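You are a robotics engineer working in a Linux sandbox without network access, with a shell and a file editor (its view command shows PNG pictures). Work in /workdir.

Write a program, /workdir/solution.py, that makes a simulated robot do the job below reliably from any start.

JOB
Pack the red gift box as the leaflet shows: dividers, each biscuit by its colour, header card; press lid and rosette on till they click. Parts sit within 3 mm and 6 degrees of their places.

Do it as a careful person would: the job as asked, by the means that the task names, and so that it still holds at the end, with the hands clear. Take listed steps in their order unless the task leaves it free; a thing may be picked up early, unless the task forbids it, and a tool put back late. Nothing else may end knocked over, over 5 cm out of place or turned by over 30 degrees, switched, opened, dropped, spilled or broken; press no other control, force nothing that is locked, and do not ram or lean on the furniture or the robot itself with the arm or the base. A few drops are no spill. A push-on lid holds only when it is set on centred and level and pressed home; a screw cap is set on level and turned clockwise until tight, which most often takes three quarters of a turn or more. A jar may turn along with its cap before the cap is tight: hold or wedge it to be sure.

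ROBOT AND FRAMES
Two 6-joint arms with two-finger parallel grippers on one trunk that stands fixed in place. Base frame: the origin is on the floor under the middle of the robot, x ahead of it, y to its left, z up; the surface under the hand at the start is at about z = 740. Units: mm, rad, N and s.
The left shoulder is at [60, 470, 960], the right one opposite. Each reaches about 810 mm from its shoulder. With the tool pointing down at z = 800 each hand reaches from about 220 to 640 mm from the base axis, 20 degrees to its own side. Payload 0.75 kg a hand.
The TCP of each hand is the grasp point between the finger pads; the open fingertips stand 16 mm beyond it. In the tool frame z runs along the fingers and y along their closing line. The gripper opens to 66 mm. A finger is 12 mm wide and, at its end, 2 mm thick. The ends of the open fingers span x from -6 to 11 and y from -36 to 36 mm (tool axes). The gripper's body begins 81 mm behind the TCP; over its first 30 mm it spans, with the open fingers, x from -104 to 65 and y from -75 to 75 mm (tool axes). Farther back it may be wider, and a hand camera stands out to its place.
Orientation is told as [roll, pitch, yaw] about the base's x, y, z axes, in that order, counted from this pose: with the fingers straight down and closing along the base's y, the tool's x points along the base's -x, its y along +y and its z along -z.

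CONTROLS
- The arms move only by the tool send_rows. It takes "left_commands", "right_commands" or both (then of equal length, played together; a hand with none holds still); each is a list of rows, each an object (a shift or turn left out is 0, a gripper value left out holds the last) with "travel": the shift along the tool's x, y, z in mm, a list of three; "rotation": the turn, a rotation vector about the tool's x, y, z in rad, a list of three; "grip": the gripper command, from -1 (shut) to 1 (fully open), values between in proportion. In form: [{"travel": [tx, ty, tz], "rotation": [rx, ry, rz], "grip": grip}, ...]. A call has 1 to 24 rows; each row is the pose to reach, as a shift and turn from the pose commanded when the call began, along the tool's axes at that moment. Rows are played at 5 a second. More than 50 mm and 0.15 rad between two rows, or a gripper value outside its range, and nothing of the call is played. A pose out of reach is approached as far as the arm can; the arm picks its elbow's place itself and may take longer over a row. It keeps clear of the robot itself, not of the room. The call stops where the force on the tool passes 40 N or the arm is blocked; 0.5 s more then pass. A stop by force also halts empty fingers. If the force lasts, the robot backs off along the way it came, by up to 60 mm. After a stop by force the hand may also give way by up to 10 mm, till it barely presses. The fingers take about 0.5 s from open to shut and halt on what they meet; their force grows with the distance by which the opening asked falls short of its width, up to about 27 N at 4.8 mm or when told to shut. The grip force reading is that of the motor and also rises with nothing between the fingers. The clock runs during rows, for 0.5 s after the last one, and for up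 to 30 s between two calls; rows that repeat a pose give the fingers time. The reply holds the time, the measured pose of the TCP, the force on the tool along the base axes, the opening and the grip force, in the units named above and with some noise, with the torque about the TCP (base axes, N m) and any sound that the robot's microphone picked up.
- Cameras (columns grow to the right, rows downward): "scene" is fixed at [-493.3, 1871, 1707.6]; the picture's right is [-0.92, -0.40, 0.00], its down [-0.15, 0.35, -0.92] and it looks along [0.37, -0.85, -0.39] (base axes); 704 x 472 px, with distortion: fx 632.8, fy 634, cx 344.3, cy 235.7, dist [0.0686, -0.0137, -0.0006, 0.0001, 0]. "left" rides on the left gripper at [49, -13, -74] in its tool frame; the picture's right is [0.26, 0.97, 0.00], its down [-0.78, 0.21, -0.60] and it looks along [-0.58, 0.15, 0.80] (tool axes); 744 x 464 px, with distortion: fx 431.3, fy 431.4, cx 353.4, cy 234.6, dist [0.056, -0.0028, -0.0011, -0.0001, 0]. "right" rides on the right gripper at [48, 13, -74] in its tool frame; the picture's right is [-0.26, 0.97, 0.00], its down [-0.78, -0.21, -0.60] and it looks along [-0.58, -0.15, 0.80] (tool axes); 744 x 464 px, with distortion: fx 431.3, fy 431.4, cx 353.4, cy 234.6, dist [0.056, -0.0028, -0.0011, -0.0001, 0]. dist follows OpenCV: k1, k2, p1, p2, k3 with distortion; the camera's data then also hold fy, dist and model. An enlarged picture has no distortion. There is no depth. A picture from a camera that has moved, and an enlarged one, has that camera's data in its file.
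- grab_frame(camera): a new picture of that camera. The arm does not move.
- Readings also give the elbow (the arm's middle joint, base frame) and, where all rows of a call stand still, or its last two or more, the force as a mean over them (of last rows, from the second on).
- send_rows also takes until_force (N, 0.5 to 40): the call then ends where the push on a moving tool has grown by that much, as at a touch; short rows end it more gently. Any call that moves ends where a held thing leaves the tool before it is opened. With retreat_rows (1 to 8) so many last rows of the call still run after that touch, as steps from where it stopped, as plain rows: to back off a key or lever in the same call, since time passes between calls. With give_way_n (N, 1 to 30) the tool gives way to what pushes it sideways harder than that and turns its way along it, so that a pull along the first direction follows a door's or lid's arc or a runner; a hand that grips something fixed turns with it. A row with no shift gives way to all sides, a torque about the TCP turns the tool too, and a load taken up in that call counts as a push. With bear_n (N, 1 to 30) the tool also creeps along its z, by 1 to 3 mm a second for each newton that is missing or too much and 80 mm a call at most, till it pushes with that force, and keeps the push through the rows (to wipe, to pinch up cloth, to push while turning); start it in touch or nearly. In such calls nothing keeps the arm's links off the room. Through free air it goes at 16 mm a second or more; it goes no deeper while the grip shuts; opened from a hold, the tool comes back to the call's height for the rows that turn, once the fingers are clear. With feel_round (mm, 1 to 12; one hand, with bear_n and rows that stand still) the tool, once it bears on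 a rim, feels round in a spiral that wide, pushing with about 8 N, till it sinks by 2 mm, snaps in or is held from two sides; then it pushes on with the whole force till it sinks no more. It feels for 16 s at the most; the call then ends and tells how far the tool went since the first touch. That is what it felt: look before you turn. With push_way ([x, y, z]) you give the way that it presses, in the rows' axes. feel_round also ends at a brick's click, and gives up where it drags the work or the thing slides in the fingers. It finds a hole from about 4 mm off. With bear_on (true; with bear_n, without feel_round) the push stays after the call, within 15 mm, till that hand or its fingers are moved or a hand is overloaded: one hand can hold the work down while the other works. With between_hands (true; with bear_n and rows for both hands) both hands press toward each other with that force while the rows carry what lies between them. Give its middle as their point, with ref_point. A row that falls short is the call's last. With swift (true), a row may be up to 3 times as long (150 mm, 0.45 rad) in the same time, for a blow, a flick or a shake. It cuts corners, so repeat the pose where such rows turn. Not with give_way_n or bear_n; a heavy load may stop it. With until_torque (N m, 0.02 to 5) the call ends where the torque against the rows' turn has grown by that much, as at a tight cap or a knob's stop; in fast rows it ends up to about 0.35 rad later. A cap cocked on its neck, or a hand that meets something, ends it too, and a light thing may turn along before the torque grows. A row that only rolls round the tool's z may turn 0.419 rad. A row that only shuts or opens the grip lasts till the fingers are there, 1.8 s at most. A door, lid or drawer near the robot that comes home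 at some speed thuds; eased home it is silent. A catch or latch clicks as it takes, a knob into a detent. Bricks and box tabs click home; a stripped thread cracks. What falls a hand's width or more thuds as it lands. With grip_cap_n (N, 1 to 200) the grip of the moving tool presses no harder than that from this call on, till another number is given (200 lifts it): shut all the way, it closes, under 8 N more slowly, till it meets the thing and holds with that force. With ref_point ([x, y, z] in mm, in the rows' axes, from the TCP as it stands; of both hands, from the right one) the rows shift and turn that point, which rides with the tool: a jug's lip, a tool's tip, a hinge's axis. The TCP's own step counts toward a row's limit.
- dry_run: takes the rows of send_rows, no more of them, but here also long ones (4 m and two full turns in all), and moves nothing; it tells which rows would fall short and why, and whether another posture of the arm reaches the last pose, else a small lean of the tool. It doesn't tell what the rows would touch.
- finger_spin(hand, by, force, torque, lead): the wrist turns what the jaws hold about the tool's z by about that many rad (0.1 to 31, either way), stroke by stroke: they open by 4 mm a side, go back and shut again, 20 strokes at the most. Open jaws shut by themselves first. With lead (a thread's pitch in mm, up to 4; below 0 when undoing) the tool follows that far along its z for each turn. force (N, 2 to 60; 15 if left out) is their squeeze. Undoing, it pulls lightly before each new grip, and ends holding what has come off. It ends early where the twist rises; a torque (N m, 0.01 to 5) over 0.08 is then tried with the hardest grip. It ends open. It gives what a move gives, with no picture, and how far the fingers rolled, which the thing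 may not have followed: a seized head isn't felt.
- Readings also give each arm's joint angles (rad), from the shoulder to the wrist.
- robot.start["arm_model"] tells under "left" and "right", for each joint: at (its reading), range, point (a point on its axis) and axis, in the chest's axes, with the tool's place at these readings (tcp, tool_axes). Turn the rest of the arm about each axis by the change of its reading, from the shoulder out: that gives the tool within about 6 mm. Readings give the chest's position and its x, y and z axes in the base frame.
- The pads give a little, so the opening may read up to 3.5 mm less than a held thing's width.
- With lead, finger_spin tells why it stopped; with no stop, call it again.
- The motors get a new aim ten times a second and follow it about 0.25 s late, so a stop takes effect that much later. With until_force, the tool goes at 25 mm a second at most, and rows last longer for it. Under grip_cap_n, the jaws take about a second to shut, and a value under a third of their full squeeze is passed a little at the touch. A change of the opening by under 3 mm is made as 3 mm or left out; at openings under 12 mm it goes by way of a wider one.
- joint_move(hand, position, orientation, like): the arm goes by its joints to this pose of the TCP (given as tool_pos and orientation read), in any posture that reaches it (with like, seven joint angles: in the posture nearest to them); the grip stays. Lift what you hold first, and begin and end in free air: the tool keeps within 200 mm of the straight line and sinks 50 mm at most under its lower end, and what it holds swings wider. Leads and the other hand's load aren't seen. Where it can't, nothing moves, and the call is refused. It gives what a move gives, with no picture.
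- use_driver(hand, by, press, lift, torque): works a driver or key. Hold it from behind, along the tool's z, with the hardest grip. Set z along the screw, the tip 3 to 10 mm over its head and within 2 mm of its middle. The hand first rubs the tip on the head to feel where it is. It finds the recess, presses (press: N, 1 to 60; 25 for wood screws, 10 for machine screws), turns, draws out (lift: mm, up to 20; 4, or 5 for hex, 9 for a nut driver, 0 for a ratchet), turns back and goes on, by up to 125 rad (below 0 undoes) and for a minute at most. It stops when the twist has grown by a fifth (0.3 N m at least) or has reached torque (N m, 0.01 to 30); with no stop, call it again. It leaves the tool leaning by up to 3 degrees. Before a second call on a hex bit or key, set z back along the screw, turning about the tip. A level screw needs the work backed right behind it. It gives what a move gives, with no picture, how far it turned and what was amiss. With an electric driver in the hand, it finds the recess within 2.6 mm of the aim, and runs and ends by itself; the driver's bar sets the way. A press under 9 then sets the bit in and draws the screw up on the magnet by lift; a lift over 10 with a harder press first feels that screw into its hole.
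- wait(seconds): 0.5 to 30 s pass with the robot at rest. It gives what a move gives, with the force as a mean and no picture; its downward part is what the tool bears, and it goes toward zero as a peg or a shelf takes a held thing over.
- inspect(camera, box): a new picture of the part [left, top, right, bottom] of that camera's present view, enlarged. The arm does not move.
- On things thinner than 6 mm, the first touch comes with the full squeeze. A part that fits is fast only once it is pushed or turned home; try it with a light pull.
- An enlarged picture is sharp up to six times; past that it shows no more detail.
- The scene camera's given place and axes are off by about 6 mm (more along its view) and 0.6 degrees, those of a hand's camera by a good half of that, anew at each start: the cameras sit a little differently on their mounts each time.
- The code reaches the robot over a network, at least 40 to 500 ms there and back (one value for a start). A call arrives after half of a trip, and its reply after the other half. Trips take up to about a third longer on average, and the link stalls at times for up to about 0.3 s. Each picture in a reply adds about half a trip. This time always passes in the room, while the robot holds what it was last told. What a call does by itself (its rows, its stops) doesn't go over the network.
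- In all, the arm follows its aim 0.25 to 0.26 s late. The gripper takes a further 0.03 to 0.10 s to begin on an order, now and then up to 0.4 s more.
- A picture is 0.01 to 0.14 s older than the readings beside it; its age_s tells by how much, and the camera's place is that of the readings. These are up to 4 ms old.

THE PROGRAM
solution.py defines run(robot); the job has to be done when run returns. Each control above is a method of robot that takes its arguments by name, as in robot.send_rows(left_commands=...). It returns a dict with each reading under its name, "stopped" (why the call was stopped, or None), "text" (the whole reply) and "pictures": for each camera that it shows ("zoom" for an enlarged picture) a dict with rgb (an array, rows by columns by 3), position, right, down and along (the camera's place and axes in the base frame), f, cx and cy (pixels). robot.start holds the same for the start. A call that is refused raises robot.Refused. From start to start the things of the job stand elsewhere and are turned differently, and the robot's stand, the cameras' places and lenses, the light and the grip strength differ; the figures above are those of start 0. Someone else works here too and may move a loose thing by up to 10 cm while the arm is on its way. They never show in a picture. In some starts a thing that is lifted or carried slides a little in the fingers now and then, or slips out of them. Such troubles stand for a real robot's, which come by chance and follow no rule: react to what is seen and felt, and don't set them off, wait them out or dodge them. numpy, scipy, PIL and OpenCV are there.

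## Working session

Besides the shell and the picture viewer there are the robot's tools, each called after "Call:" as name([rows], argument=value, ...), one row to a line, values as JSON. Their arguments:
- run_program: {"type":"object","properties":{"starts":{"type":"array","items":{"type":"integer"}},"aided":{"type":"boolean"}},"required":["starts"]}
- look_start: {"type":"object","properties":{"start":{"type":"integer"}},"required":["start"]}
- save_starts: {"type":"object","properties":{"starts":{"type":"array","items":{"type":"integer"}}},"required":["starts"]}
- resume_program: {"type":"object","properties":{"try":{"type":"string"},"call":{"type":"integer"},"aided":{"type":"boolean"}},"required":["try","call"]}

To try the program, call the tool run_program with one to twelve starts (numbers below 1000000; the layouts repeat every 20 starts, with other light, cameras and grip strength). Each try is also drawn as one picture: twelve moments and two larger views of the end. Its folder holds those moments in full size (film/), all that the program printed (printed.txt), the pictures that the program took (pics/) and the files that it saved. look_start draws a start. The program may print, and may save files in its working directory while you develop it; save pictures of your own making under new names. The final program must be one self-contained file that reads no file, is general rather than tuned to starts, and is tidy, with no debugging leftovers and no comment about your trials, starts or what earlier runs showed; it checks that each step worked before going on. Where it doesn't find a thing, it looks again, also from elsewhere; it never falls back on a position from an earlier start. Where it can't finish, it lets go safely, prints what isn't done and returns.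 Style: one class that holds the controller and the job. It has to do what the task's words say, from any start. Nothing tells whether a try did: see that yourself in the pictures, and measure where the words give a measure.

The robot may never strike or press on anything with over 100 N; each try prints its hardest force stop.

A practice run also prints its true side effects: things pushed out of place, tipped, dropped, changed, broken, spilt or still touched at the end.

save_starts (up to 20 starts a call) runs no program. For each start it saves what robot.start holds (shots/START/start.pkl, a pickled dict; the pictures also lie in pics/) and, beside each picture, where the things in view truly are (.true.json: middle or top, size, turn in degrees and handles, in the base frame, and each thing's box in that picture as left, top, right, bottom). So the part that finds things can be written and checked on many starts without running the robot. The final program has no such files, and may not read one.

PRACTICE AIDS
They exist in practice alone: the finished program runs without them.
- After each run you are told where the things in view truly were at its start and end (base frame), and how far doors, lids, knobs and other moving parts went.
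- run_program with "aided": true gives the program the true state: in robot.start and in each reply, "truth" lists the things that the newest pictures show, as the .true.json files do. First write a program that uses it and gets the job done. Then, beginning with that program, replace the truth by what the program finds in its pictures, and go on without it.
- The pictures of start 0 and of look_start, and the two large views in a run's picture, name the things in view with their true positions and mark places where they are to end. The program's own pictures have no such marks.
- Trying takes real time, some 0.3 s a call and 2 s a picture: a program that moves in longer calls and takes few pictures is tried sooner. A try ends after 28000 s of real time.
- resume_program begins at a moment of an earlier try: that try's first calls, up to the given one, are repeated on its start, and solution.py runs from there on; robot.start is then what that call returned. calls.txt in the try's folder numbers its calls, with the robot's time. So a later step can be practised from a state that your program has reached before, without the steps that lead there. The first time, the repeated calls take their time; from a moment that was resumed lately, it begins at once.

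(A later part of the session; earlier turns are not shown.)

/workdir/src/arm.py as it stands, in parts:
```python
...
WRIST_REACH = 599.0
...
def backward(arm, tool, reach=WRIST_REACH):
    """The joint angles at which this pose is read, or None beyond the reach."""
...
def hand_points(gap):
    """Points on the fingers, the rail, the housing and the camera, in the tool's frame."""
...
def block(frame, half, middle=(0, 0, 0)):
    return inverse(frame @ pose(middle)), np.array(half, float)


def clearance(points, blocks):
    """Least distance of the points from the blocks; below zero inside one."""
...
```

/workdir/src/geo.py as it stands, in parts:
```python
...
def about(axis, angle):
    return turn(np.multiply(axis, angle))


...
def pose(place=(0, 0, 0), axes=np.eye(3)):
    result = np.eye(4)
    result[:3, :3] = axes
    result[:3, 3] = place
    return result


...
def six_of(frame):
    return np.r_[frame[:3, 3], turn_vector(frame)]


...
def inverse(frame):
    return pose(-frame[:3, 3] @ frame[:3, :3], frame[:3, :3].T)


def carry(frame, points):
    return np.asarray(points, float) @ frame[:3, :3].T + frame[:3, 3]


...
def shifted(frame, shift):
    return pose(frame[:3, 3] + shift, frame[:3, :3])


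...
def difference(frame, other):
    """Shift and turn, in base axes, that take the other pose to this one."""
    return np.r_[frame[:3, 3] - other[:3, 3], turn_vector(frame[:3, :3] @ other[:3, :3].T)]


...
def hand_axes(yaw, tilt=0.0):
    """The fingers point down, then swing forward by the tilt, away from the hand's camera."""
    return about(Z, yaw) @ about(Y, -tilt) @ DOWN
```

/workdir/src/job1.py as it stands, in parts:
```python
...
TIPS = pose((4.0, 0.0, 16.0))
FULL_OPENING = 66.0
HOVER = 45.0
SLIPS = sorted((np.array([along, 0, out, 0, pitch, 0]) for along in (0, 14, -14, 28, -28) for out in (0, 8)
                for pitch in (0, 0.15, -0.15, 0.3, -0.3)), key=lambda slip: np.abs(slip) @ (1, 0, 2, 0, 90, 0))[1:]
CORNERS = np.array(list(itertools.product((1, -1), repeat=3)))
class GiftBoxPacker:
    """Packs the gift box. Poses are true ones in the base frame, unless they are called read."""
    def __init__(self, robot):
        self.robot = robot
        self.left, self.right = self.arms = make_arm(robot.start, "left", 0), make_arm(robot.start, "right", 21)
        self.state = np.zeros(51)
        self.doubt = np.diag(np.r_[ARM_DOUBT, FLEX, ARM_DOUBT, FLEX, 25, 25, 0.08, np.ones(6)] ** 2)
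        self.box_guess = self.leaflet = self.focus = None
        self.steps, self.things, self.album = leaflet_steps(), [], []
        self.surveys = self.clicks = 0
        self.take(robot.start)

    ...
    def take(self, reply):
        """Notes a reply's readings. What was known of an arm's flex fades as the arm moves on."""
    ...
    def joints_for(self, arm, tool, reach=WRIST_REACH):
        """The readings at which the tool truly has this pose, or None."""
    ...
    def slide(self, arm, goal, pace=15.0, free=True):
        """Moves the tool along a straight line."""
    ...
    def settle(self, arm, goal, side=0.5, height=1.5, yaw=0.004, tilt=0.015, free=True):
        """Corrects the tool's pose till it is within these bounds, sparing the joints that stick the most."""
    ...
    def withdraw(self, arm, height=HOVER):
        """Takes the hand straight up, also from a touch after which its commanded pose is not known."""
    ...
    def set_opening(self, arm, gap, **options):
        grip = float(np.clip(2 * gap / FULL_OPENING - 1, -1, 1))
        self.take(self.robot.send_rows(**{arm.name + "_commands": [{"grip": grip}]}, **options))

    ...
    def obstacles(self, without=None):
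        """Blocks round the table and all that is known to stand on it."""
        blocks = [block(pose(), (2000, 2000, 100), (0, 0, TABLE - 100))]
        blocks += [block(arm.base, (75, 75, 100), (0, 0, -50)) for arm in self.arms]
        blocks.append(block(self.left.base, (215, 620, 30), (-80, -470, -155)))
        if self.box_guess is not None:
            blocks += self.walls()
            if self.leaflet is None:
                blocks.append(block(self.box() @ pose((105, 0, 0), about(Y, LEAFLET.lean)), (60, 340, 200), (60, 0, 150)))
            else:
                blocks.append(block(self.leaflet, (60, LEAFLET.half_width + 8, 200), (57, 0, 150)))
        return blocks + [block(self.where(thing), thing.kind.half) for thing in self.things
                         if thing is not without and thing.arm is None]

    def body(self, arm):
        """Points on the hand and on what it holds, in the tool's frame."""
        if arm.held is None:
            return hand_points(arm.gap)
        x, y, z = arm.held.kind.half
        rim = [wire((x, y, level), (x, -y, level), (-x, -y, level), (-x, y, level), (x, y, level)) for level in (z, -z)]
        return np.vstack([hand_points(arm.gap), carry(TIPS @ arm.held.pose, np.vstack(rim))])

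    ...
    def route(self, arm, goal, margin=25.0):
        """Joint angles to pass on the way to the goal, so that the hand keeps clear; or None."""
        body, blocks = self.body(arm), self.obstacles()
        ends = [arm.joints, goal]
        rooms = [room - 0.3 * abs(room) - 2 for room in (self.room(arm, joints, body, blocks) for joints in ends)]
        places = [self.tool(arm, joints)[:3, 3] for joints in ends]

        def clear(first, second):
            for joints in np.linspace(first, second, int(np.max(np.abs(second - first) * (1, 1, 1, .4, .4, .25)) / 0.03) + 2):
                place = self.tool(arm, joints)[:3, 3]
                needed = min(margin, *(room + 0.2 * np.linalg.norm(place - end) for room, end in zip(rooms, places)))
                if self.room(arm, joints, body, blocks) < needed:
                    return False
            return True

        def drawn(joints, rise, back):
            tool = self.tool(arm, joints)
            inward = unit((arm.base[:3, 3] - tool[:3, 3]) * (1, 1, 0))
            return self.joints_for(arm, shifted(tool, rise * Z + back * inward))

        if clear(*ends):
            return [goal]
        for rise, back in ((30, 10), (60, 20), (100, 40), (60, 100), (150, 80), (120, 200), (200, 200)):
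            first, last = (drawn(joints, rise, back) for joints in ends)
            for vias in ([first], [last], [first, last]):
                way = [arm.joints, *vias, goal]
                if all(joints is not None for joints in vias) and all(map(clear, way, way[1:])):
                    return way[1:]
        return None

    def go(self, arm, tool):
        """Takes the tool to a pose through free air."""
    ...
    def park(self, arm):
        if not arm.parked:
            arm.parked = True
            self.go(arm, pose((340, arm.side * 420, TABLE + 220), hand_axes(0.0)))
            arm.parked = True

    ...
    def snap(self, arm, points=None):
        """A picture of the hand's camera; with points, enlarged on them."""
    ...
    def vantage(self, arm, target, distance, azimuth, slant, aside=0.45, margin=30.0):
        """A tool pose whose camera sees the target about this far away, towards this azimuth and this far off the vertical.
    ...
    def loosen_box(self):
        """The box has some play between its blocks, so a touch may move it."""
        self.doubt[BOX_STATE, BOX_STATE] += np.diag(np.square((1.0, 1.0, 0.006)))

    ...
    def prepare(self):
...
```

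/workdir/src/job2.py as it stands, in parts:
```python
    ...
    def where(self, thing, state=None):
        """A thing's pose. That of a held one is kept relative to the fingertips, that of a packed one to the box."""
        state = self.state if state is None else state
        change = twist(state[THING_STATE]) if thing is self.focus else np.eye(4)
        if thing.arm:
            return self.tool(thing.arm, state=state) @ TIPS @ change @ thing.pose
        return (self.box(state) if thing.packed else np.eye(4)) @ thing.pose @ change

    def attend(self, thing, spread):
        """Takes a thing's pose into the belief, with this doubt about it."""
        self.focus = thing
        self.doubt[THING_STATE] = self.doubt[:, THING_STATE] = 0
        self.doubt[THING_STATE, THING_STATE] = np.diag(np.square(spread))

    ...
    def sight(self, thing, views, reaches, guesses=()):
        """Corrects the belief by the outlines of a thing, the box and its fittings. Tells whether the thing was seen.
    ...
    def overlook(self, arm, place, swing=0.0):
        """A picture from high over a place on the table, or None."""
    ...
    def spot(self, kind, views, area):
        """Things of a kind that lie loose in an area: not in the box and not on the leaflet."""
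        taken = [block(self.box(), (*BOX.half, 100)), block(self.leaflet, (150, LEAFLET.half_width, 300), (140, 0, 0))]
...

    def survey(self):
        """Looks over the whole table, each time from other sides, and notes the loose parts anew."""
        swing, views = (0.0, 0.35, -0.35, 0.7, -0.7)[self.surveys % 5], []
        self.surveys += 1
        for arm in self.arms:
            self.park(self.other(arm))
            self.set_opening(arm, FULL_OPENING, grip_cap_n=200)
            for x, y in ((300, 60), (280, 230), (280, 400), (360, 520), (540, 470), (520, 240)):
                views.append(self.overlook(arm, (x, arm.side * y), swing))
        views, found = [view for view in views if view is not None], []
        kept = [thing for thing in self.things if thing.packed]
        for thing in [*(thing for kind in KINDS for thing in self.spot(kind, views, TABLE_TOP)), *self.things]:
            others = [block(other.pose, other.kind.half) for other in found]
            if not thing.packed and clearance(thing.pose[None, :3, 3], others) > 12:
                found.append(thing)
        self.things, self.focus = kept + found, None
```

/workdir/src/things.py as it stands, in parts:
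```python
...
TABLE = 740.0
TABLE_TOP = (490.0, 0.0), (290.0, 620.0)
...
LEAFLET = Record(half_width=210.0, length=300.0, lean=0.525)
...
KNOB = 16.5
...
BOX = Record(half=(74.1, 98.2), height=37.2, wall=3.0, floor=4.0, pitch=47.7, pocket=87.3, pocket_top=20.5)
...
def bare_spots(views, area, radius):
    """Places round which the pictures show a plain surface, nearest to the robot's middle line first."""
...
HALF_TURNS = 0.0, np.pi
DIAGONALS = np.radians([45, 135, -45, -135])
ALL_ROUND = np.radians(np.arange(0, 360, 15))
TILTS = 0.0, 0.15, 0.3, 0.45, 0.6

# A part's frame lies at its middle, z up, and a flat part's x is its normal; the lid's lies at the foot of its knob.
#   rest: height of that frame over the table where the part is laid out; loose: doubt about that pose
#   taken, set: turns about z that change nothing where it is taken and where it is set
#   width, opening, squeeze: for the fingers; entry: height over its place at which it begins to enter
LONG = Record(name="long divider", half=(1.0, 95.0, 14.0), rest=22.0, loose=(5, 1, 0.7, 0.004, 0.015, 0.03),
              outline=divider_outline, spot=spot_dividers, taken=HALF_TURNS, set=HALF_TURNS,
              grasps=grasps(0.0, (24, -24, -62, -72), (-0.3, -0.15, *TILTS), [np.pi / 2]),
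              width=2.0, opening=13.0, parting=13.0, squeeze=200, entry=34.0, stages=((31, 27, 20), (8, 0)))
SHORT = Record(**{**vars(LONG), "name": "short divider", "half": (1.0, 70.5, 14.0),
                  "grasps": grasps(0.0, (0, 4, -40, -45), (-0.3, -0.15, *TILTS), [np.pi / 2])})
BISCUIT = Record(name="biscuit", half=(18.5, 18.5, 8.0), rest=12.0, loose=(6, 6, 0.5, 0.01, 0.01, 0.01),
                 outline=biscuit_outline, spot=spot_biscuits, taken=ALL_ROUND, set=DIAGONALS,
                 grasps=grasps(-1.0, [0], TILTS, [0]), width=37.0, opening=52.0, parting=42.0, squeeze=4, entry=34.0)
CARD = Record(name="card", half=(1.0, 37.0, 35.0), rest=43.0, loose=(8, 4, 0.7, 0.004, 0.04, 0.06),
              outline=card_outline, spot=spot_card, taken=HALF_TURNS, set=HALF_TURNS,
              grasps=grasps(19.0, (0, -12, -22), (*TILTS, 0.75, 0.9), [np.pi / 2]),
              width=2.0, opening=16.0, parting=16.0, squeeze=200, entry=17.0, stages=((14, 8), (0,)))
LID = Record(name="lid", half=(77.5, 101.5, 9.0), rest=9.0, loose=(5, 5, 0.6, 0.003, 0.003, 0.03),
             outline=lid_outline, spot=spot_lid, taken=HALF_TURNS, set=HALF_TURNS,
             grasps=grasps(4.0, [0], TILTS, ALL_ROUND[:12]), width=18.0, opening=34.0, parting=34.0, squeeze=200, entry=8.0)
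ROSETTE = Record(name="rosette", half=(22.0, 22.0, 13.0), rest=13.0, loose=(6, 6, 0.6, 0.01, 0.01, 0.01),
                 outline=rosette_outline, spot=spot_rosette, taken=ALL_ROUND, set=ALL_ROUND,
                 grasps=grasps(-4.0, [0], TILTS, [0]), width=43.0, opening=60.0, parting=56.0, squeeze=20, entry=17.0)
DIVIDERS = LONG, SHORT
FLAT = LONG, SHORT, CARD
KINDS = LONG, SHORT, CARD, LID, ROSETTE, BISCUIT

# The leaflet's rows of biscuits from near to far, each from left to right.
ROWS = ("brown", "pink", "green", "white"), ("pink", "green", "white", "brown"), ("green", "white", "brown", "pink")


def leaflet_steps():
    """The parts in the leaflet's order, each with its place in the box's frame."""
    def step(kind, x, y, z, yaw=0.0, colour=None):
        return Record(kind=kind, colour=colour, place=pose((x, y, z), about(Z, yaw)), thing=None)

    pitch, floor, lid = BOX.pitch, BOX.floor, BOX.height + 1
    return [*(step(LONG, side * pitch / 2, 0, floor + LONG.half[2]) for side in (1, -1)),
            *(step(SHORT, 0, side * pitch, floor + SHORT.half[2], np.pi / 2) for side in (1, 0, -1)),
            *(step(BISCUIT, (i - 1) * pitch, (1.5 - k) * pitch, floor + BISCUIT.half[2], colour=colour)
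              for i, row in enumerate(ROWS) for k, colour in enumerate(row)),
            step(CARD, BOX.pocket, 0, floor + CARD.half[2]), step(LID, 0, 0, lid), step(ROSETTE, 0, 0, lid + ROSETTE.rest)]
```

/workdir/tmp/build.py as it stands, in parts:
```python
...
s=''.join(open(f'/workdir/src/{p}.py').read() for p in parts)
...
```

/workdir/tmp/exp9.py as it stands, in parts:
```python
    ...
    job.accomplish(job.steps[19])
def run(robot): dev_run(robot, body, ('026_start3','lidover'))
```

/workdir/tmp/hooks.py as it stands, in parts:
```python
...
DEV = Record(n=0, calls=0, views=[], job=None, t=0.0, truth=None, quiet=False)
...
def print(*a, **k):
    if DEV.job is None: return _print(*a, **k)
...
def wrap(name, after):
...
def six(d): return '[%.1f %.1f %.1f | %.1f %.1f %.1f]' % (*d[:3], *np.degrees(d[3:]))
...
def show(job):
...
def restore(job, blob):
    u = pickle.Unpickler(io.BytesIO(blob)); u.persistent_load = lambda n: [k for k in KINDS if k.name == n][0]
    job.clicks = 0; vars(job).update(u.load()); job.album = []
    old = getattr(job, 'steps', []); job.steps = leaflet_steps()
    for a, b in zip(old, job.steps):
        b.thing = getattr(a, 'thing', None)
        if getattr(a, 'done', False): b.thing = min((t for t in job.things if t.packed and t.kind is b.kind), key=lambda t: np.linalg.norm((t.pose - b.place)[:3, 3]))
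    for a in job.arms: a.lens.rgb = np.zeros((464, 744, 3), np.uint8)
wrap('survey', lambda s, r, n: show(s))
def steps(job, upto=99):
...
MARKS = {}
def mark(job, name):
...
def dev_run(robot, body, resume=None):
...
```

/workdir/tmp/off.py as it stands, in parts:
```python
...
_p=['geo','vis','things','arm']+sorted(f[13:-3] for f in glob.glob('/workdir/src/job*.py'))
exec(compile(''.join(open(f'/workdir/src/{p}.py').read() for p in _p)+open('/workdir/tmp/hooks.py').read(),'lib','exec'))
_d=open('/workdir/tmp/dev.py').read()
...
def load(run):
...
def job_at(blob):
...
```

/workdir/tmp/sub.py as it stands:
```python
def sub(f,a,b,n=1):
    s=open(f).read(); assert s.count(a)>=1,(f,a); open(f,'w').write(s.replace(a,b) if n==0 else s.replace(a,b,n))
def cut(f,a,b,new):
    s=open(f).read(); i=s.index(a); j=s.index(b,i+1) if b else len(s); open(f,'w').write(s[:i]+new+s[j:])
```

```bash
cd /workdir && cat > src/job3.py <<'E'

    # ------------------------------------------------------------ planning

    def effort(self, arm, tips, opening, blocks):
        """What speaks against working with the fingertips at this pose; infinite without reach or room."""
        tool = tips @ inverse(TIPS)
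        low, high = (self.joints_for(arm, shifted(tool, rise * Z), WRIST_REACH - 4) for rise in (0, HOVER))
        if low is None or high is None:
            return np.inf
        room = clearance(carry(tool, hand_points(opening)), blocks)
        if room < 1.5:
            return np.inf
        return (low[5] / 2.5) ** 2 + low[3] ** 2 + 0.2 / low[2] ** 2 + 3 / room

    def plan(self, thing, source, target):
        """The easiest way for one arm to take a thing from one pose to another, or None."""
        kind, blocks, plans = thing.kind, self.obstacles(thing), []
        packing = self.over_box(target)
        ends = ((target, kind.set if packing else kind.taken, kind.parting, 26.0 * (packing and kind is BISCUIT)),
                (source, kind.taken, kind.opening, 0.0))
        for arm, (grasp, cost) in itertools.product(self.arms, kind.grasps):
            frames = []
            cost += 3 * sum(arm is failed.arm and grasp is failed.grasp for failed in self.failures if failed.thing is thing)
            for frame, yaws, opening, rise in ends:
                options = [frame @ pose(axes=about(Z, yaw)) for yaw in yaws]
                efforts = [self.effort(arm, shifted(option, rise * Z) @ grasp, opening, blocks) for option in options]
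                cost += min(efforts)
                if cost == np.inf:
                    break
                frames.append(options[np.argmin(efforts)])
            else:
                place = inverse(self.box()) @ frames[0]
                plans.append(Record(cost=cost, arm=arm, thing=thing, grasp=grasp, source=frames[1], place=place))
        return min(plans, key=lambda plan: plan.cost, default=None)

    def over_box(self, frame):
        return np.all(np.abs(carry(inverse(self.box()), frame[:3, 3])[:2]) < np.add(BOX.half, (20, 0)))

    # ------------------------------------------------------------ watching a part

    def corners(self, thing, frame=None):
        return carry(self.where(thing) if frame is None else frame, CORNERS * thing.kind.half)

    def observe(self, arm, kind, frame):
        """Turns the other hand's camera on a part that will have this pose; on a face, if the part is flat."""
        other, place = self.other(arm), carry(frame, (0 if kind is LID else 25) * Z)
        facing = place - other.base[:3, 3]
        if kind in FLAT:
            facing = frame[:3, 0] * np.sign(frame[:3, 0] @ facing)
        azimuth = np.arctan2(facing[1], facing[0]) + (0.0, 0.3, -0.3)[len(self.failures) % 3]
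        tool = self.vantage(other, place, 280 if kind is LID else 220, azimuth, 0.9, 0.33)
        if tool is None:
            raise RuntimeError(f"the {other.name} hand finds no place to watch from")
        if np.max(np.abs(difference(tool, self.tool(other)) * (1, 1, 1, 200, 200, 200))) > 35:
            self.go(other, tool)

    def watch(self, arm, thing, reaches, guesses=()):
        """Measures a thing at the box: a biscuit from the working hand, any other part from both."""
        views = [self.snap(arm)]
        if thing.kind is not BISCUIT:
            box = carry(self.box(), CORNERS * (*BOX.half, 0) + BOX.height * Z)
            views.append(self.snap(self.other(arm), np.vstack([box, self.corners(thing)])))
        return self.sight(thing, views, reaches, guesses)

    def miss(self, thing, place):
        """Shift and turn of a thing from a place, in the box's axes."""
        return difference(inverse(self.box()) @ self.where(thing), place)

    # ------------------------------------------------------------ taking and setting

    def pick(self, plan):
        arm, thing, kind = plan.arm, plan.thing, plan.thing.kind
        thing.pose, thing.lodged, thing.packed = plan.source, thing.packed, False

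        def goal(rise=0.0):
            return shifted(self.where(thing) @ plan.grasp @ inverse(TIPS), rise * Z)

        self.set_opening(arm, FULL_OPENING, grip_cap_n=200)
        self.go(arm, goal(HOVER))
        if kind is CARD:
            self.observe(arm, kind, self.where(thing))
        self.attend(thing, kind.loose)
        if not self.sight(thing, [self.snap(each) for each in (self.arms if kind is CARD else [arm])], (12, 7, 3, 1.5, 1)):
            self.lose(thing)
            raise RuntimeError(f"the {kind.name} is not where it was")
        self.set_opening(arm, kind.opening)
        above = kind.half[2] - plan.grasp[2, 3] + 4
        self.slide(arm, goal(above))
        self.settle(arm, goal(above), 1.0, 2.5, 0.015)
        for lower in (0.0, 3.5):
            thing.pose = shifted(thing.pose, -lower * Z)
            self.slide(arm, goal(), 8.0)
            self.settle(arm, goal(), 0.6, 1.2, 0.008)
            self.set_opening(arm, 0.0, grip_cap_n=kind.squeeze)
            if kind is not BISCUIT or lower or arm.gap > BISCUIT_GAP:
                break
            self.set_opening(arm, kind.opening)
        held = inverse(self.tool(arm) @ TIPS) @ self.where(thing)
        thing.pose, thing.arm, thing.lodged, arm.held = pose(held[:3, 3] * (1, 0, 1), plan.grasp[:3, :3].T), arm, False, thing
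        self.check_grip(arm)
        self.withdraw(arm)
        self.check_grip(arm)

    def check_grip(self, arm):
        thing = arm.held
        if not max(thing.kind.width - 7, 0.5) < arm.gap < thing.kind.width + 4:
            self.release(arm, thing.kind.opening)
            self.lose(thing)
            raise RuntimeError(f"the {thing.kind.name} is not between the fingers")

    def release(self, arm, opening):
        thing = arm.held
        thing.pose, thing.arm, arm.held = self.where(thing), None, None
        self.set_opening(arm, opening)

    def goal(self, arm, place, rise=0.0):
        """The tool's pose at which the held part stands this high over a place in the box's frame."""
        return shifted(self.box() @ place @ inverse(TIPS @ arm.held.pose), rise * Z)

    def set_down(self, arm, place):
        """Sets the held part down outside the box."""
        thing = arm.held
        self.go(arm, self.goal(arm, place, HOVER))
        self.slide(arm, self.goal(arm, place, 25))
        self.settle(arm, self.goal(arm, place, 25), 1.0, 3.0, 0.01)
        self.check_grip(arm)
        self.slide(arm, self.goal(arm, place), 8.0, free=False)
        self.release(arm, thing.kind.opening)
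        self.withdraw(arm)
        thing.pose = self.box() @ place
        thing.pose[2, 3] = TABLE + thing.kind.rest

    def measure_held(self, arm):
        """Finds how the part lies in the fingers, also where it has slid."""
        thing = arm.held
        thing.lodged = False
        self.check_grip(arm)
        self.attend(thing, thing.kind.gripped)
        if not self.watch(arm, thing, (10, 6, 3, 1.5, 0.8), SLIPS if thing.kind in FLAT else ()):
            raise RuntimeError(f"the {thing.kind.name} is not seen in the hand")

    def line_up(self, arm, place):
        """Brings the held part to just over the mouth that it has to enter."""
        rise = arm.held.kind.entry + 3
        self.measure_held(arm)
        self.slide(arm, self.goal(arm, place, rise), 6.0)
        self.settle(arm, self.goal(arm, place, rise), 1.0, 2.5, 0.008)
        self.attend(arm.held, np.multiply(arm.held.kind.gripped, 0.5))
        self.watch(arm, arm.held, (4, 2, 1, 0.7))
        self.settle(arm, self.goal(arm, place, rise), 0.6, 2.5, 0.006)

    def sinks(self, arm, place, rises):
        """Tells whether the held part goes down through these heights, and stays true to its place."""
        thing = arm.held
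        for rise in rises:
            goal = self.goal(arm, place, rise)
            if not self.slide(arm, goal, 2.5, free=False) or difference(self.tool(arm), goal)[2] > 8:
                return False
        self.loosen_box()
        self.attend(thing, (1, 0.4, 1.5, 0.02, 0.04, 0.01))
        seen = self.watch(arm, thing, (8, 4, 2, 1))
        error = six_of(inverse(shifted(self.box() @ place, max(rises[-1], 0) * Z)) @ self.where(thing))
        return seen and np.all(np.abs(error) < thing.kind.astray)

    def leave(self, arm, thing, place):
        """Takes the hand off a part that it has let go, and looks how it sits. Tells whether it was seen."""
        self.withdraw(arm)
        thing.pose, thing.packed = place, True
        self.loosen_box()
        self.attend(thing, thing.kind.seated)
        self.set_opening(arm, FULL_OPENING, grip_cap_n=200)
        return self.watch(arm, thing, (6, 3, 1.5, 0.8))

    def insert(self, arm, place):
        """Sets a flat part into its slot. A card that is brought in leaning is stood up once its foot is in."""
        thing, kind = arm.held, arm.held.kind
        leaning = place[2, 2] < 0.999
        self.go(arm, self.goal(arm, place, HOVER))
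        self.observe(arm, kind, self.box() @ place)
        for _ in range(6):
            self.line_up(arm, place)
            if self.sinks(arm, place, kind.stages[0]):
                thing.lodged = True
                if leaning or self.sinks(arm, place, kind.stages[1]):
                    break
            self.slide(arm, self.goal(arm, place, HOVER), 6.0, free=False)
            self.loosen_box()
        else:
            raise RuntimeError(f"the {kind.name} does not go in")
        if leaning:
            place = self.stand_up(arm, place)
        else:
            self.release(arm, kind.parting)
        self.leave(arm, thing, place)

    def stand_up(self, arm, leaning):
        """Lets go of the leaning card and pushes it upright with the near finger, so that it slides home."""
        lean = np.arcsin(-leaning[0, 2])
        upright = leaned(leaning, -lean)
        tips = inverse(self.box()) @ self.goal(arm, upright, CARD.stages[0][-1]) @ TIPS
        self.release(arm, CARD.parting)
        for more in np.arange(0, 0.5, 0.05):
            axes = about(Y, -lean - more) @ tips[:3, :3]
            goal = self.box() @ pose(tips[:3, 3] + (CARD.parting / 2 - 1) * X, axes) @ inverse(TIPS)
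            if self.joints_for(arm, goal, WRIST_REACH - 6) is not None:
                self.slide(arm, goal, 3.0, free=False)
                self.settle(arm, goal, 1.0, 3.0, 0.03, 0.03, free=False)
                break
        return upright

    def lower(self, arm, place):
        """Lets a biscuit down into its cell as far as the fingers have room, and lets it go."""
        thing, kind = arm.held, arm.held.kind
        self.go(arm, self.goal(arm, place, HOVER))
        self.measure_held(arm)
        fingers, blocks = hand_points(kind.parting), self.obstacles()
        drop = next(rise for rise in range(40)
                    if rise == 39 or clearance(carry(self.goal(arm, place, rise), fingers), blocks) > 1.0)
        self.slide(arm, self.goal(arm, place, kind.entry - 3))
        self.settle(arm, self.goal(arm, place, kind.entry - 3), 0.8, 3, 0.02, 0.03)
        self.slide(arm, self.goal(arm, place, drop), 6.0)
        self.attend(thing, np.multiply(kind.gripped, 0.5))
        self.watch(arm, thing, (4, 2, 1, 0.7))
        self.settle(arm, self.goal(arm, place, drop), 0.5, 1.5, 0.02, 0.03, free=False)
        self.check_grip(arm)
        self.release(arm, kind.parting)
        self.leave(arm, thing, place)

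    def press(self, arm):
        """Pushes straight down, harder and harder, till something clicks."""
        clicks, arm.stopped = self.clicks, True
        for force in (14, 20, 26, 31):
            if self.clicks == clicks:
                way = (-self.tool(arm)[2, :3]).tolist()
                self.take(self.robot.send_rows(**{arm.name + "_commands": [{}] * 10}, bear_n=force, push_way=way))

    def press_on(self, arm, place):
        """Sets the lid or the rosette on and presses it home."""
        thing, kind, clicks = arm.held, arm.held.kind, self.clicks
        self.go(arm, self.goal(arm, place, HOVER))
        self.observe(arm, kind, self.box() @ place)
        self.slide(arm, self.goal(arm, place, kind.entry + 10))
        for _ in range(5):
            self.line_up(arm, place)
            if self.sinks(arm, place, kind.stages[0]) and self.clicks == clicks:
                self.press(arm)
            if self.clicks > clicks:
                break
            self.withdraw(arm, kind.entry + 10)
            self.loosen_box()
        else:
            raise RuntimeError(f"the {kind.name} does not click home")
        self.release(arm, kind.parting)
        self.leave(arm, thing, place)
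E
cat > src/job4.py <<'E'

    # ------------------------------------------------------------ the job

    def stopovers(self, step):
        """Poses at which a part can be set down and taken anew: a slot that is still empty, or a bare spot."""
        kind = step.kind
        if kind in FLAT:
            return [self.box() @ other.place for other in self.steps
                    if other.kind is kind and other.thing is None and other is not step]
        for arm in self.arms:
            self.set_opening(arm, FULL_OPENING, grip_cap_n=200)
        views = [self.overlook(arm, (350, arm.side * 70)) for arm in self.arms]
        spots = bare_spots([view for view in views if view], ((390, 0), (130, 220)), kind.half[0] + 12)
        blocks = self.obstacles()[1:]
        return [pose((*spot[:2], TABLE + kind.half[2] + 2)) for spot in spots if clearance(spot[None], blocks) > kind.half[0] + 15]

    def choose(self, step):
        """The easiest plan that takes a loose part to the step's place, or else to a stopover; or None."""
        def easiest(target, extra=0.0):
            plans = filter(None, (self.plan(thing, self.where(thing), target) for thing in things))
            return [(plan.cost + extra, plan) for plan in plans]

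        things = [thing for thing in self.things if thing.kind is step.kind and thing.colour == step.colour
                  and not any(thing is other.thing for other in self.steps)]
        options = easiest(self.box() @ step.place)
        for lean in CARD_LEANS if step.kind is CARD else ():
            options += easiest(self.box() @ leaned(step.place, lean), 2 + 10 * lean)
        if things and not options:
            for stopover in self.stopovers(step):
                second = self.plan(things[0], stopover, self.box() @ step.place)
                options += easiest(stopover, second.cost) if second else []
                if len(options) >= 10:
                    break
        return min(options, key=lambda option: option[0], default=(0, None))[1]

    def deliver(self, plan):
        """Sets the held part where the plan has it."""
        kind = plan.thing.kind
        if not self.over_box(self.box() @ plan.place):
            self.set_down(plan.arm, plan.place)
        else:
            (self.insert if kind in FLAT else self.lower if kind is BISCUIT else self.press_on)(plan.arm, plan.place)

    def recover(self, plan):
        """After a failure, takes the hand up and puts back what it still holds."""
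        arm = plan.arm
        self.withdraw(arm, 30.0)
        if arm.held:
            self.check_grip(arm)
            self.set_down(arm, inverse(self.box()) @ plan.source)

    def attempt(self, action, *arguments):
        """Tells whether the action went well."""
        try:
            action(*arguments)
            return True
        except (RuntimeError, self.robot.Refused) as trouble:
            print(f"Trouble: {trouble}")
            return False

    def accomplish(self, step):
        for _ in range(10):
            self.search()
            plan = self.choose(step)
            if plan is None:
                self.survey()
            elif self.attempt(self.pick, plan) and self.attempt(self.deliver, plan):
                if np.linalg.norm((plan.place - step.place)[:3, 3]) < 15:
                    step.thing = plan.thing
                    return
            else:
                self.failures.append(plan)
                if not (plan.arm.held and self.attempt(self.deliver, plan)):
                    self.attempt(self.recover, plan)
                elif np.linalg.norm((plan.place - step.place)[:3, 3]) < 15:
                    step.thing = plan.thing
                    return
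        raise RuntimeError(f"no {step.kind.name} could be brought to its place")
E
cat > tmp/e.py <<'E'
exec(open('/workdir/tmp/sub.py').read())
T,V,J1,J2,J3,J4='src/things.py','src/vis.py','src/job1.py','src/job2.py','src/job3.py','src/job4.py'
cut(T,"# A part's frame lies","DIVIDERS = LONG",'''# A part's frame lies at its middle, z up, and a flat part's x is its normal; the lid's lies at the foot of its knob.
#   rest: height of that frame over the table where the part is laid out
#   loose, gripped, seated: doubt about its pose there, in the fingers and in its place
#   taken, set: turns about z that change nothing where it is taken and where it is set
#   width, opening, parting, squeeze: for the fingers
#   entry: height over its place at which it begins to enter; stages: the heights that it passes between two looks
#   astray: how far off it may be on that way
LONG = Record(name="long divider", half=(1.0, 95.0, 14.0), rest=22.0, outline=divider_outline, spot=spot_dividers,
              loose=(5, 1, 0.7, 0.004, 0.015, 0.03), gripped=(3, 0.4, 3, 0.015, 0.06, 0.01),
              seated=(0.6, 0.3, 3, 0.03, 0.03, 0.006), taken=HALF_TURNS, set=HALF_TURNS,
              grasps=grasps(0.0, (24, -24, -62, -72), (-0.3, -0.15, *TILTS), [np.pi / 2]),
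              width=2.0, opening=13.0, parting=13.0, squeeze=200,
              entry=34.0, stages=((31, 27, 20), (8, 0)), astray=(2.2, 2.5, 6.0, 0.03, 0.08, 0.025))
SHORT = Record(**{**vars(LONG), "name": "short divider", "half": (1.0, 70.5, 14.0),
                  "grasps": grasps(0.0, (0, 4, -40, -45), (-0.3, -0.15, *TILTS), [np.pi / 2])})
BISCUIT = Record(name="biscuit", half=(18.5, 18.5, 8.0), rest=12.0, outline=biscuit_outline, spot=spot_biscuits,
                 loose=(6, 6, 0.5, 0.01, 0.01, 0.01), gripped=(3, 0.3, 1.5, 0.01, 0.02, 0.01),
                 seated=(3, 3, 0.3, 0.01, 0.01, 0.01), taken=ALL_ROUND, set=DIAGONALS,
                 grasps=grasps(-1.0, [0], TILTS, [0]), width=37.0, opening=52.0, parting=42.0, squeeze=4, entry=34.0)
CARD = Record(name="card", half=(1.0, 37.0, 35.0), rest=43.0, outline=card_outline, spot=spot_card,
              loose=(8, 4, 0.7, 0.004, 0.04, 0.06), gripped=LONG.gripped,
              seated=(1.5, 1, 4, 0.03, 0.08, 0.01), taken=HALF_TURNS, set=HALF_TURNS,
              grasps=grasps(19.0, (0, -12, -22), (*TILTS, 0.75, 0.9), [np.pi / 2]),
              width=2.0, opening=16.0, parting=16.0, squeeze=200,
              entry=17.0, stages=((14, 9), (0,)), astray=(2.5, 2.2, 3.5, 0.05, 0.08, 0.04))
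LID = Record(name="lid", half=(77.5, 101.5, 9.0), rest=9.0, outline=lid_outline, spot=spot_lid,
             loose=(5, 5, 0.6, 0.003, 0.003, 0.03), gripped=(1.5, 0.4, 2, 0.02, 0.04, 0.02),
             seated=(0.7, 0.7, 1, 0.003, 0.003, 0.005), taken=HALF_TURNS, set=HALF_TURNS,
             grasps=grasps(4.0, [0], TILTS, ALL_ROUND[:12]), width=18.0, opening=34.0, parting=34.0, squeeze=200,
             entry=9.0, stages=((6, 1, -4),), astray=(3.0, 3.0, 4.0, 0.03, 0.03, 0.03))
ROSETTE = Record(name="rosette", half=(22.0, 22.0, 13.0), rest=13.0, outline=rosette_outline, spot=spot_rosette,
                 loose=(6, 6, 0.6, 0.01, 0.01, 0.01), gripped=(3, 1.0, 2, 0.02, 0.06, 0.01),
                 seated=(1, 1, 3, 0.02, 0.02, 0.01), taken=ALL_ROUND, set=ALL_ROUND,
                 grasps=grasps(-4.0, [0], TILTS, [0]), width=43.0, opening=60.0, parting=56.0, squeeze=20,
                 entry=17.0, stages=((13, 6, -3),), astray=(3.0, 3.0, 8.0, 0.1, 0.1, np.pi))
''')
sub(T,'KINDS = LONG, SHORT, CARD, LID, ROSETTE, BISCUIT\n','''KINDS = LONG, SHORT, LID, ROSETTE, CARD, BISCUIT
BISCUIT_GAP = 35.0
CARD_LEANS = 0.12, 0.24
''')
sub(T,'''def leaflet_steps():''','''def leaned(place, angle):
    """The card's place in the box's frame, turned about the card's foot so that its top comes towards the box."""
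    foot = carry(place, -CARD.half[2] * Z)
    return pose(foot) @ pose(axes=about(Y, -angle)) @ pose(-foot) @ place


def leaflet_steps():''')
sub(J1,'''self.steps, self.things, self.album = leaflet_steps(), [], []''','''self.steps, self.things, self.album, self.failures, self.lost = leaflet_steps(), [], [], [], []''')
sub(J1,'''        return blocks + [block(self.where(thing), thing.kind.half) for thing in self.things
                         if thing is not without and thing.arm is None]
''','''        for thing in self.things:
            if thing is not without and thing.arm is None:
                frame, half = self.where(thing), thing.kind.half
                blocks += [block(frame, (*half[:2], 4), (0, 0, -4)), block(frame, (9, 9, KNOB))] if thing.kind is LID \\
                    else [block(frame, half)]
        return blocks
''')
sub(J1,'''        body, blocks = self.body(arm), self.obstacles()
        ends = ''','''        body, blocks = self.body(arm), [*self.obstacles(), block(pose(), (2000, 2000, 15), (0, 0, TABLE))]
        ends = ''')
cut(J2,'    def survey(self)',None,'''    def note(self, views, area):
        """Notes the loose parts that these pictures show, in place of what was known to lie there."""
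        views, found = [view for view in views if view is not None], []
        wanted = [kind for kind in KINDS if any(step.kind is kind and step.thing is None for step in self.steps)]
        kept = [thing for thing in self.things if thing.packed or thing.arm]
        loose = [thing for thing in self.things if not (thing.packed or thing.arm)]
        for thing in [*(thing for kind in wanted if views for thing in self.spot(kind, views, area)), *loose]:
            if clearance(thing.pose[None, :3, 3], [block(other.pose, other.kind.half) for other in found]) > 12:
                found.append(thing)
        self.things, self.focus = kept + found, None

    def survey(self):
        """Looks over the whole table, each time from other sides."""
        swing, views = (0.0, 0.35, -0.35, 0.7, -0.7)[self.surveys % 5], []
        self.surveys += 1
        for arm in self.arms:
            self.park(self.other(arm))
            self.set_opening(arm, FULL_OPENING, grip_cap_n=200)
            for x, y in ((300, 60), (280, 230), (280, 400), (360, 520), (540, 470), (520, 240)):
                views.append(self.overlook(arm, (x, arm.side * y), swing))
        self.note(views, TABLE_TOP)

    def lose(self, thing):
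        """Forgets a thing that is not where it was believed to be; it will be looked for round there."""
        self.things, self.focus = [other for other in self.things if other is not thing], None
        self.lost.append(thing.pose[:2, 3])

    def search(self):
        while self.lost:
            place = self.lost.pop()
            arm = self.left if place[1] > 0 else self.right
            self.set_opening(arm, FULL_OPENING, grip_cap_n=200)
            self.note([self.overlook(arm, place, swing) for swing in (0.7, 0.0, -0.7)], (place, (220, 220)))
''')
H='tmp/hooks.py'
sub(H,"job.clicks = 0;","job.clicks = 0; job.failures = []; job.lost = [];")
sub(H,"wrap('survey', lambda s, r, n: show(s))","""wrap('note', lambda s, r, n, *a: show(s))
wrap('sinks', lambda s, r, n, arm, place, rises: print('   SINKS', rises, r))
wrap('press', lambda s, r, n, arm: print('   PRESS', n, force(arm)))
wrap('leave', lambda s, r, n, arm, t, place: print('   LEFT', t.colour or t.kind.name, r, six(s.miss(t, place))))""")
E
python tmp/e.py; cat > tmp/t1.py <<'E'
exec(open('/workdir/tmp/off.py').read())
V,M=load('026_start3'); job=job_at(V[0]['state']); job.focus=None
job.state[:]=0
card=[t for t in job.things if t.kind is CARD][0]; job.things=[t for t in job.things if t.packed]+[card]
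for bx,by in ((444,-55),(444,45),(444,-155),(494,-5),(494,-55),(494,-155),(544,-55),(544,-5)):
    job.box_guess=pose((bx,by,TABLE)); job.leaflet=job.box()@pose((154,0,0),about(Y,LEAFLET.lean)); card.pose=pose((bx-161,by,783))
    o=[]
    for lean in (0,0.12,0.24,0.3):
        p=job.plan(card,card.pose,job.box()@leaned(job.steps[17].place,lean))
        if p:
            q=job.joints_for(p.arm,job.box()@p.place@p.grasp@inverse(TIPS))
            o.append('%.2f: %s c%.1f off%.0f tilt%.2f elb%.2f'%(lean,p.arm.name[0],p.cost,p.grasp[1,3],np.arccos(-p.grasp[2,2]),q[2]))
        else: o.append('-')
    print(bx,by,' | '.join(o))
E
python tmp/t1.py
```

```text
444 -55 0.00: r c1.5 off-12 tilt0.30 elb0.73 | 0.12: r c0.9 off-12 tilt0.15 elb0.79 | 0.24: r c0.8 off0 tilt0.15 elb0.95 | 0.30: r c0.7 off-12 tilt0.00 elb0.92
444 45 0.00: l c1.5 off-22 tilt0.30 elb0.73 | 0.12: l c1.0 off-22 tilt0.15 elb0.79 | 0.24: l c0.8 off-12 tilt0.15 elb0.96 | 0.30: l c0.8 off0 tilt0.15 elb0.99
444 -155 0.00: r c0.7 off0 tilt0.00 elb0.87 | 0.12: r c0.6 off0 tilt0.00 elb1.10 | 0.24: r c0.6 off0 tilt0.00 elb1.28 | 0.30: r c0.6 off0 tilt0.00 elb1.36
494 -5 - | 0.12: r c3.9 off-22 tilt0.60 elb0.65 | 0.24: r c2.2 off-12 tilt0.45 elb0.69 | 0.30: r c1.5 off-22 tilt0.30 elb0.69
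494 -55 0.00: r c4.3 off-22 tilt0.60 elb0.67 | 0.12: r c2.4 off-12 tilt0.45 elb0.75 | 0.24: r c1.1 off-22 tilt0.15 elb0.70 | 0.30: r c1.0 off-12 tilt0.15 elb0.77
494 -155 0.00: r c1.2 off-22 tilt0.15 elb0.70 | 0.12: r c0.9 off-12 tilt0.00 elb0.79 | 0.24: r c0.7 off0 tilt0.00 elb0.99 | 0.30: r c0.7 off0 tilt0.00 elb1.09
544 -55 - | - | 0.24: r c3.9 off-12 tilt0.60 elb0.67 | 0.30: r c2.4 off-12 tilt0.45 elb0.69
544 -5 - | - | - | -
```

```bash
cd /workdir && cat >> tmp/t1.py <<'E'
arm=job.right; blocks=job.obstacles(card)
for lean in (0.24,0.3,0.36):
  for t in (0.45,0.6,0.75,0.9,1.05):
    g=pose((0,-22,19),hand_axes(np.pi/2,t)); tool=job.box()@leaned(job.steps[17].place,lean)@g@inverse(TIPS)
    q=backward(arm,tool,1e9); span=[np.linalg.norm((shifted(tool,r*Z)@pose((0,0,-arm.hand)))[:3,3]-arm.base[:3,3]) for r in (0,45)]
    src=card.pose@g@inverse(TIPS); qs=backward(arm,src,1e9)
    print(lean,t,np.round(span),q,round(clearance(carry(tool,hand_points(16)),blocks),1),'src',qs[3:5])
print(arm.limits)
E
python tmp/t1.py | tail -22
```

```text
544 -5 - | - | - | -
0.24 0.45 [622. 626.] [ 0.6   1.33  0.2   0.26  1.18 -1.07] 15.7 src [0.47 0.7 ]
0.24 0.6 [609. 612.] [ 0.56  1.36  0.2   0.43  1.1  -1.18] 15.1 src [0.79 0.6 ]
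0.24 0.75 [600. 601.] [ 0.52  1.25  0.48  0.68  0.93 -1.42] 14.5 src [1.17 0.57]
0.24 0.9 [595. 594.] [ 0.48  1.23  0.58  0.93  0.89 -1.65] 14.0 src [1.53 0.64]
0.24 1.05 [594. 591.] [ 0.45  1.27  0.6   1.16  0.92 -1.85] 13.6 src [1.78 0.76]
0.3 0.45 [610. 613.] [ 0.62  1.34  0.2   0.22  1.12 -1.07] 15.5 src [0.47 0.7 ]
0.3 0.6 [598. 600.] [ 0.57  1.2   0.53  0.45  0.89 -1.28] 14.9 src [0.79 0.6 ]
0.3 0.75 [589. 590.] [ 0.53  1.16  0.67  0.72  0.81 -1.53] 14.3 src [1.17 0.57]
0.3 0.9 [585. 584.] [ 0.49  1.17  0.72  0.99  0.8  -1.78] 13.8 src [1.53 0.64]
0.3 1.05 [585. 583.] [ 0.46  1.22  0.72  1.22  0.86 -1.98] 13.4 src [1.78 0.76]
0.36 0.45 [598. 601.] [ 0.63  1.19  0.51  0.21  0.91 -1.11] 15.7 src [0.47 0.7 ]
0.36 0.6 [587. 589.] [ 0.59  1.12  0.7   0.47  0.75 -1.35] 15.1 src [0.79 0.6 ]
0.36 0.75 [579. 579.] [ 0.54  1.1   0.8   0.77  0.7  -1.64] 14.5 src [1.17 0.57]
0.36 0.9 [576. 575.] [ 0.5   1.13  0.83  1.06  0.73 -1.91] 14.1 src [1.53 0.64]
0.36 1.05 [577. 574.] [ 0.47  1.18  0.81  1.29  0.81 -2.11] 13.7 src [1.78 0.76]
[[-3.05  3.05]
 [-1.82  1.22]
 [ 0.03  3.11]
 [-3.05  3.05]
 [-1.83  2.2 ]
 [-3.05  3.05]]
```

```bash
cd /workdir && cat > tmp/e.py <<'E'
exec(open('/workdir/tmp/sub.py').read())
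T,V,J1,J2,J3,J4='src/things.py','src/vis.py','src/job1.py','src/job2.py','src/job3.py','src/job4.py'
sub(T,'CARD_LEANS = 0.12, 0.24','CARD_LEANS = 0.12, 0.24, 0.36')
cut(J4,'    def deliver(self',None,'''    def deliver(self, arm, place):
        """Sets the held part at a place that is given in the box's frame."""
        kind = arm.held.kind
        if not self.over_box(self.box() @ place):
            self.set_down(arm, place)
        else:
            (self.insert if kind in FLAT else self.lower if kind is BISCUIT else self.press_on)(arm, place)

    def attempt(self, action, *arguments):
        """Tells whether the action went well."""
        try:
            action(*arguments)
            return True
        except (RuntimeError, self.robot.Refused) as trouble:
            print(f"Trouble: {trouble}")
            return False

    def carry_out(self, plan):
        """Tells whether the part got to the plan's place. One that cannot be set there is put back."""
        arm = plan.arm
        if self.attempt(self.pick, plan) and self.attempt(self.deliver, arm, plan.place):
            return True
        self.failures.append(plan)
        for place in (plan.place, inverse(self.box()) @ plan.source):
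            self.withdraw(arm, 30.0)
            if not (arm.held and self.attempt(self.check_grip, arm)):
                return False
            if self.attempt(self.deliver, arm, place):
                return place is plan.place
        if arm.held:
            raise RuntimeError(f"the {arm.held.kind.name} could not be put back")
        return False

    def accomplish(self, step):
        for _ in range(10):
            self.search()
            plan = self.choose(step)
            if plan is None:
                self.survey()
            elif self.carry_out(plan) and np.linalg.norm((plan.place - step.place)[:3, 3]) < 15:
                step.thing = plan.thing
                return
        raise RuntimeError(f"no {step.kind.name} could be brought to its place")

    def pack(self):
        self.prepare()
        self.survey()
        for step in self.steps:
            self.accomplish(step)

    def let_go(self, arm):
        """Lowers what the hand holds till it touches, and opens the fingers."""
        rows = [{"travel": (-depth * self.tool(arm)[2, :3]).tolist()} for depth in np.linspace(5, 120, 24)]
        self.take(self.robot.send_rows(**{arm.name + "_commands": rows}, until_force=4))
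        arm.stopped = True
        self.release(arm, arm.held.kind.opening)
        self.withdraw(arm)

    def work(self):
        """Does the job as far as it can be done, and takes the hands clear."""
        self.attempt(self.pack)
        for arm in self.arms:
            if arm.held:
                self.attempt(self.let_go, arm)
            self.attempt(self.park, arm)
        undone = [" ".join(filter(None, (step.colour, step.kind.name))) for step in self.steps if step.thing is None]
        print("Not done: " + ", ".join(undone) if undone else "The box is packed.")
''')
open('src/job5.py','w').write('''

def run(robot):
    GiftBoxPacker(robot).work()
''')
H='tmp/hooks.py'
sub(H,"six(s.miss(t, place))))","six(s.miss(t, place)), true_miss(s, t, place)))")
open(H,'a').write('''
def true_box():
    T = DEV.truth or []
    T = T.get('things', T) if isinstance(T, dict) else T
    D = [t for t in T if 'divider' in t['name'] and abs(t['centre'][2] - 758) < 1.5]
    B = DEV.job.box(); E = []
    for t in D:
        p = carry(inverse(B), t['centre'])[:2]
        if np.abs(p).max() > 70: continue
        q = np.array([np.sign(p[0]) * 23.85, 0] if 'long' in t['name'] else [0, np.round(p[1] / 47.7) * 47.7]); E.append(p - q)
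    return T, B, (np.mean(E, 0) if len(E) > 2 else None)
def true_miss(job, thing, place):
    T, B, e = true_box()
    C = [carry(inverse(B), t['centre']) - place[:3, 3] for t in T if thing.kind.name in t['name'] and 'centre' in t]
    if e is None or not C: return ''
    c = min(C, key=np.linalg.norm) - np.r_[e, 0]
    return 'TRUE [%.1f %.1f %.1f] %.1f' % (*c, np.linalg.norm(c))
_acc = GiftBoxPacker.accomplish
def accomplish(self, step):
    i = [s is step for s in self.steps].index(True)
    if i == 0 and 'surveyed' not in MARKS: mark(self, 'surveyed')
    if step.thing is None: _acc(self, step); mark(self, 'step%d' % i)
GiftBoxPacker.accomplish = accomplish
def resumed(job):
    job.prepare = lambda: None
    def survey(): del job.prepare, job.survey
    job.survey = survey
    job.work()
''')
E
python tmp/e.py; cat > tmp/full.py <<'E'
def run(robot): dev_run(robot, lambda job: job.work())
E
cat > tmp/rep.py <<'E'
import sys,glob,re
for pat in sys.argv[1:]:
  for d in sorted(glob.glob('/workdir/runs/%s*'%pat)):
    try: L=open(d+'/dev.txt').read().splitlines()
    except: continue
    print('##',d.split('/')[-1],L[-1]); o=[]; step=0
    for l in L:
        if l.startswith('== mark step'): step=int(l.split()[2][4:])+1
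        if 'LEFT' in l:
            m=re.search(r'LEFT (\w+).*?(True|False) \[(.*?) \|(.*?)\](.*)',l); v=[float(x) for x in m[3].split()]; t=m[5].split()[-1] if m[5].strip() else ''
            o.append('%s%s%.1f%s'%(m[1][:2],':' if m[2]=='True' else '?',sum(x*x for x in v)**.5,'/'+t if t else ''))
        elif 'SINKS' in l and 'False' in l: o.append('x')
        elif l.startswith(('Trouble','Not done')) or 'Error' in l or 'stopped:' in l and 'heard: snap' not in l: o.append('\n  <%d %s>'%(step,l.strip()[:130]))
        elif l.startswith('box'): o.append('S')
    print(' '.join(o))
E
python tmp/build.py tmp/full.py
```

```text
1787 lines
```

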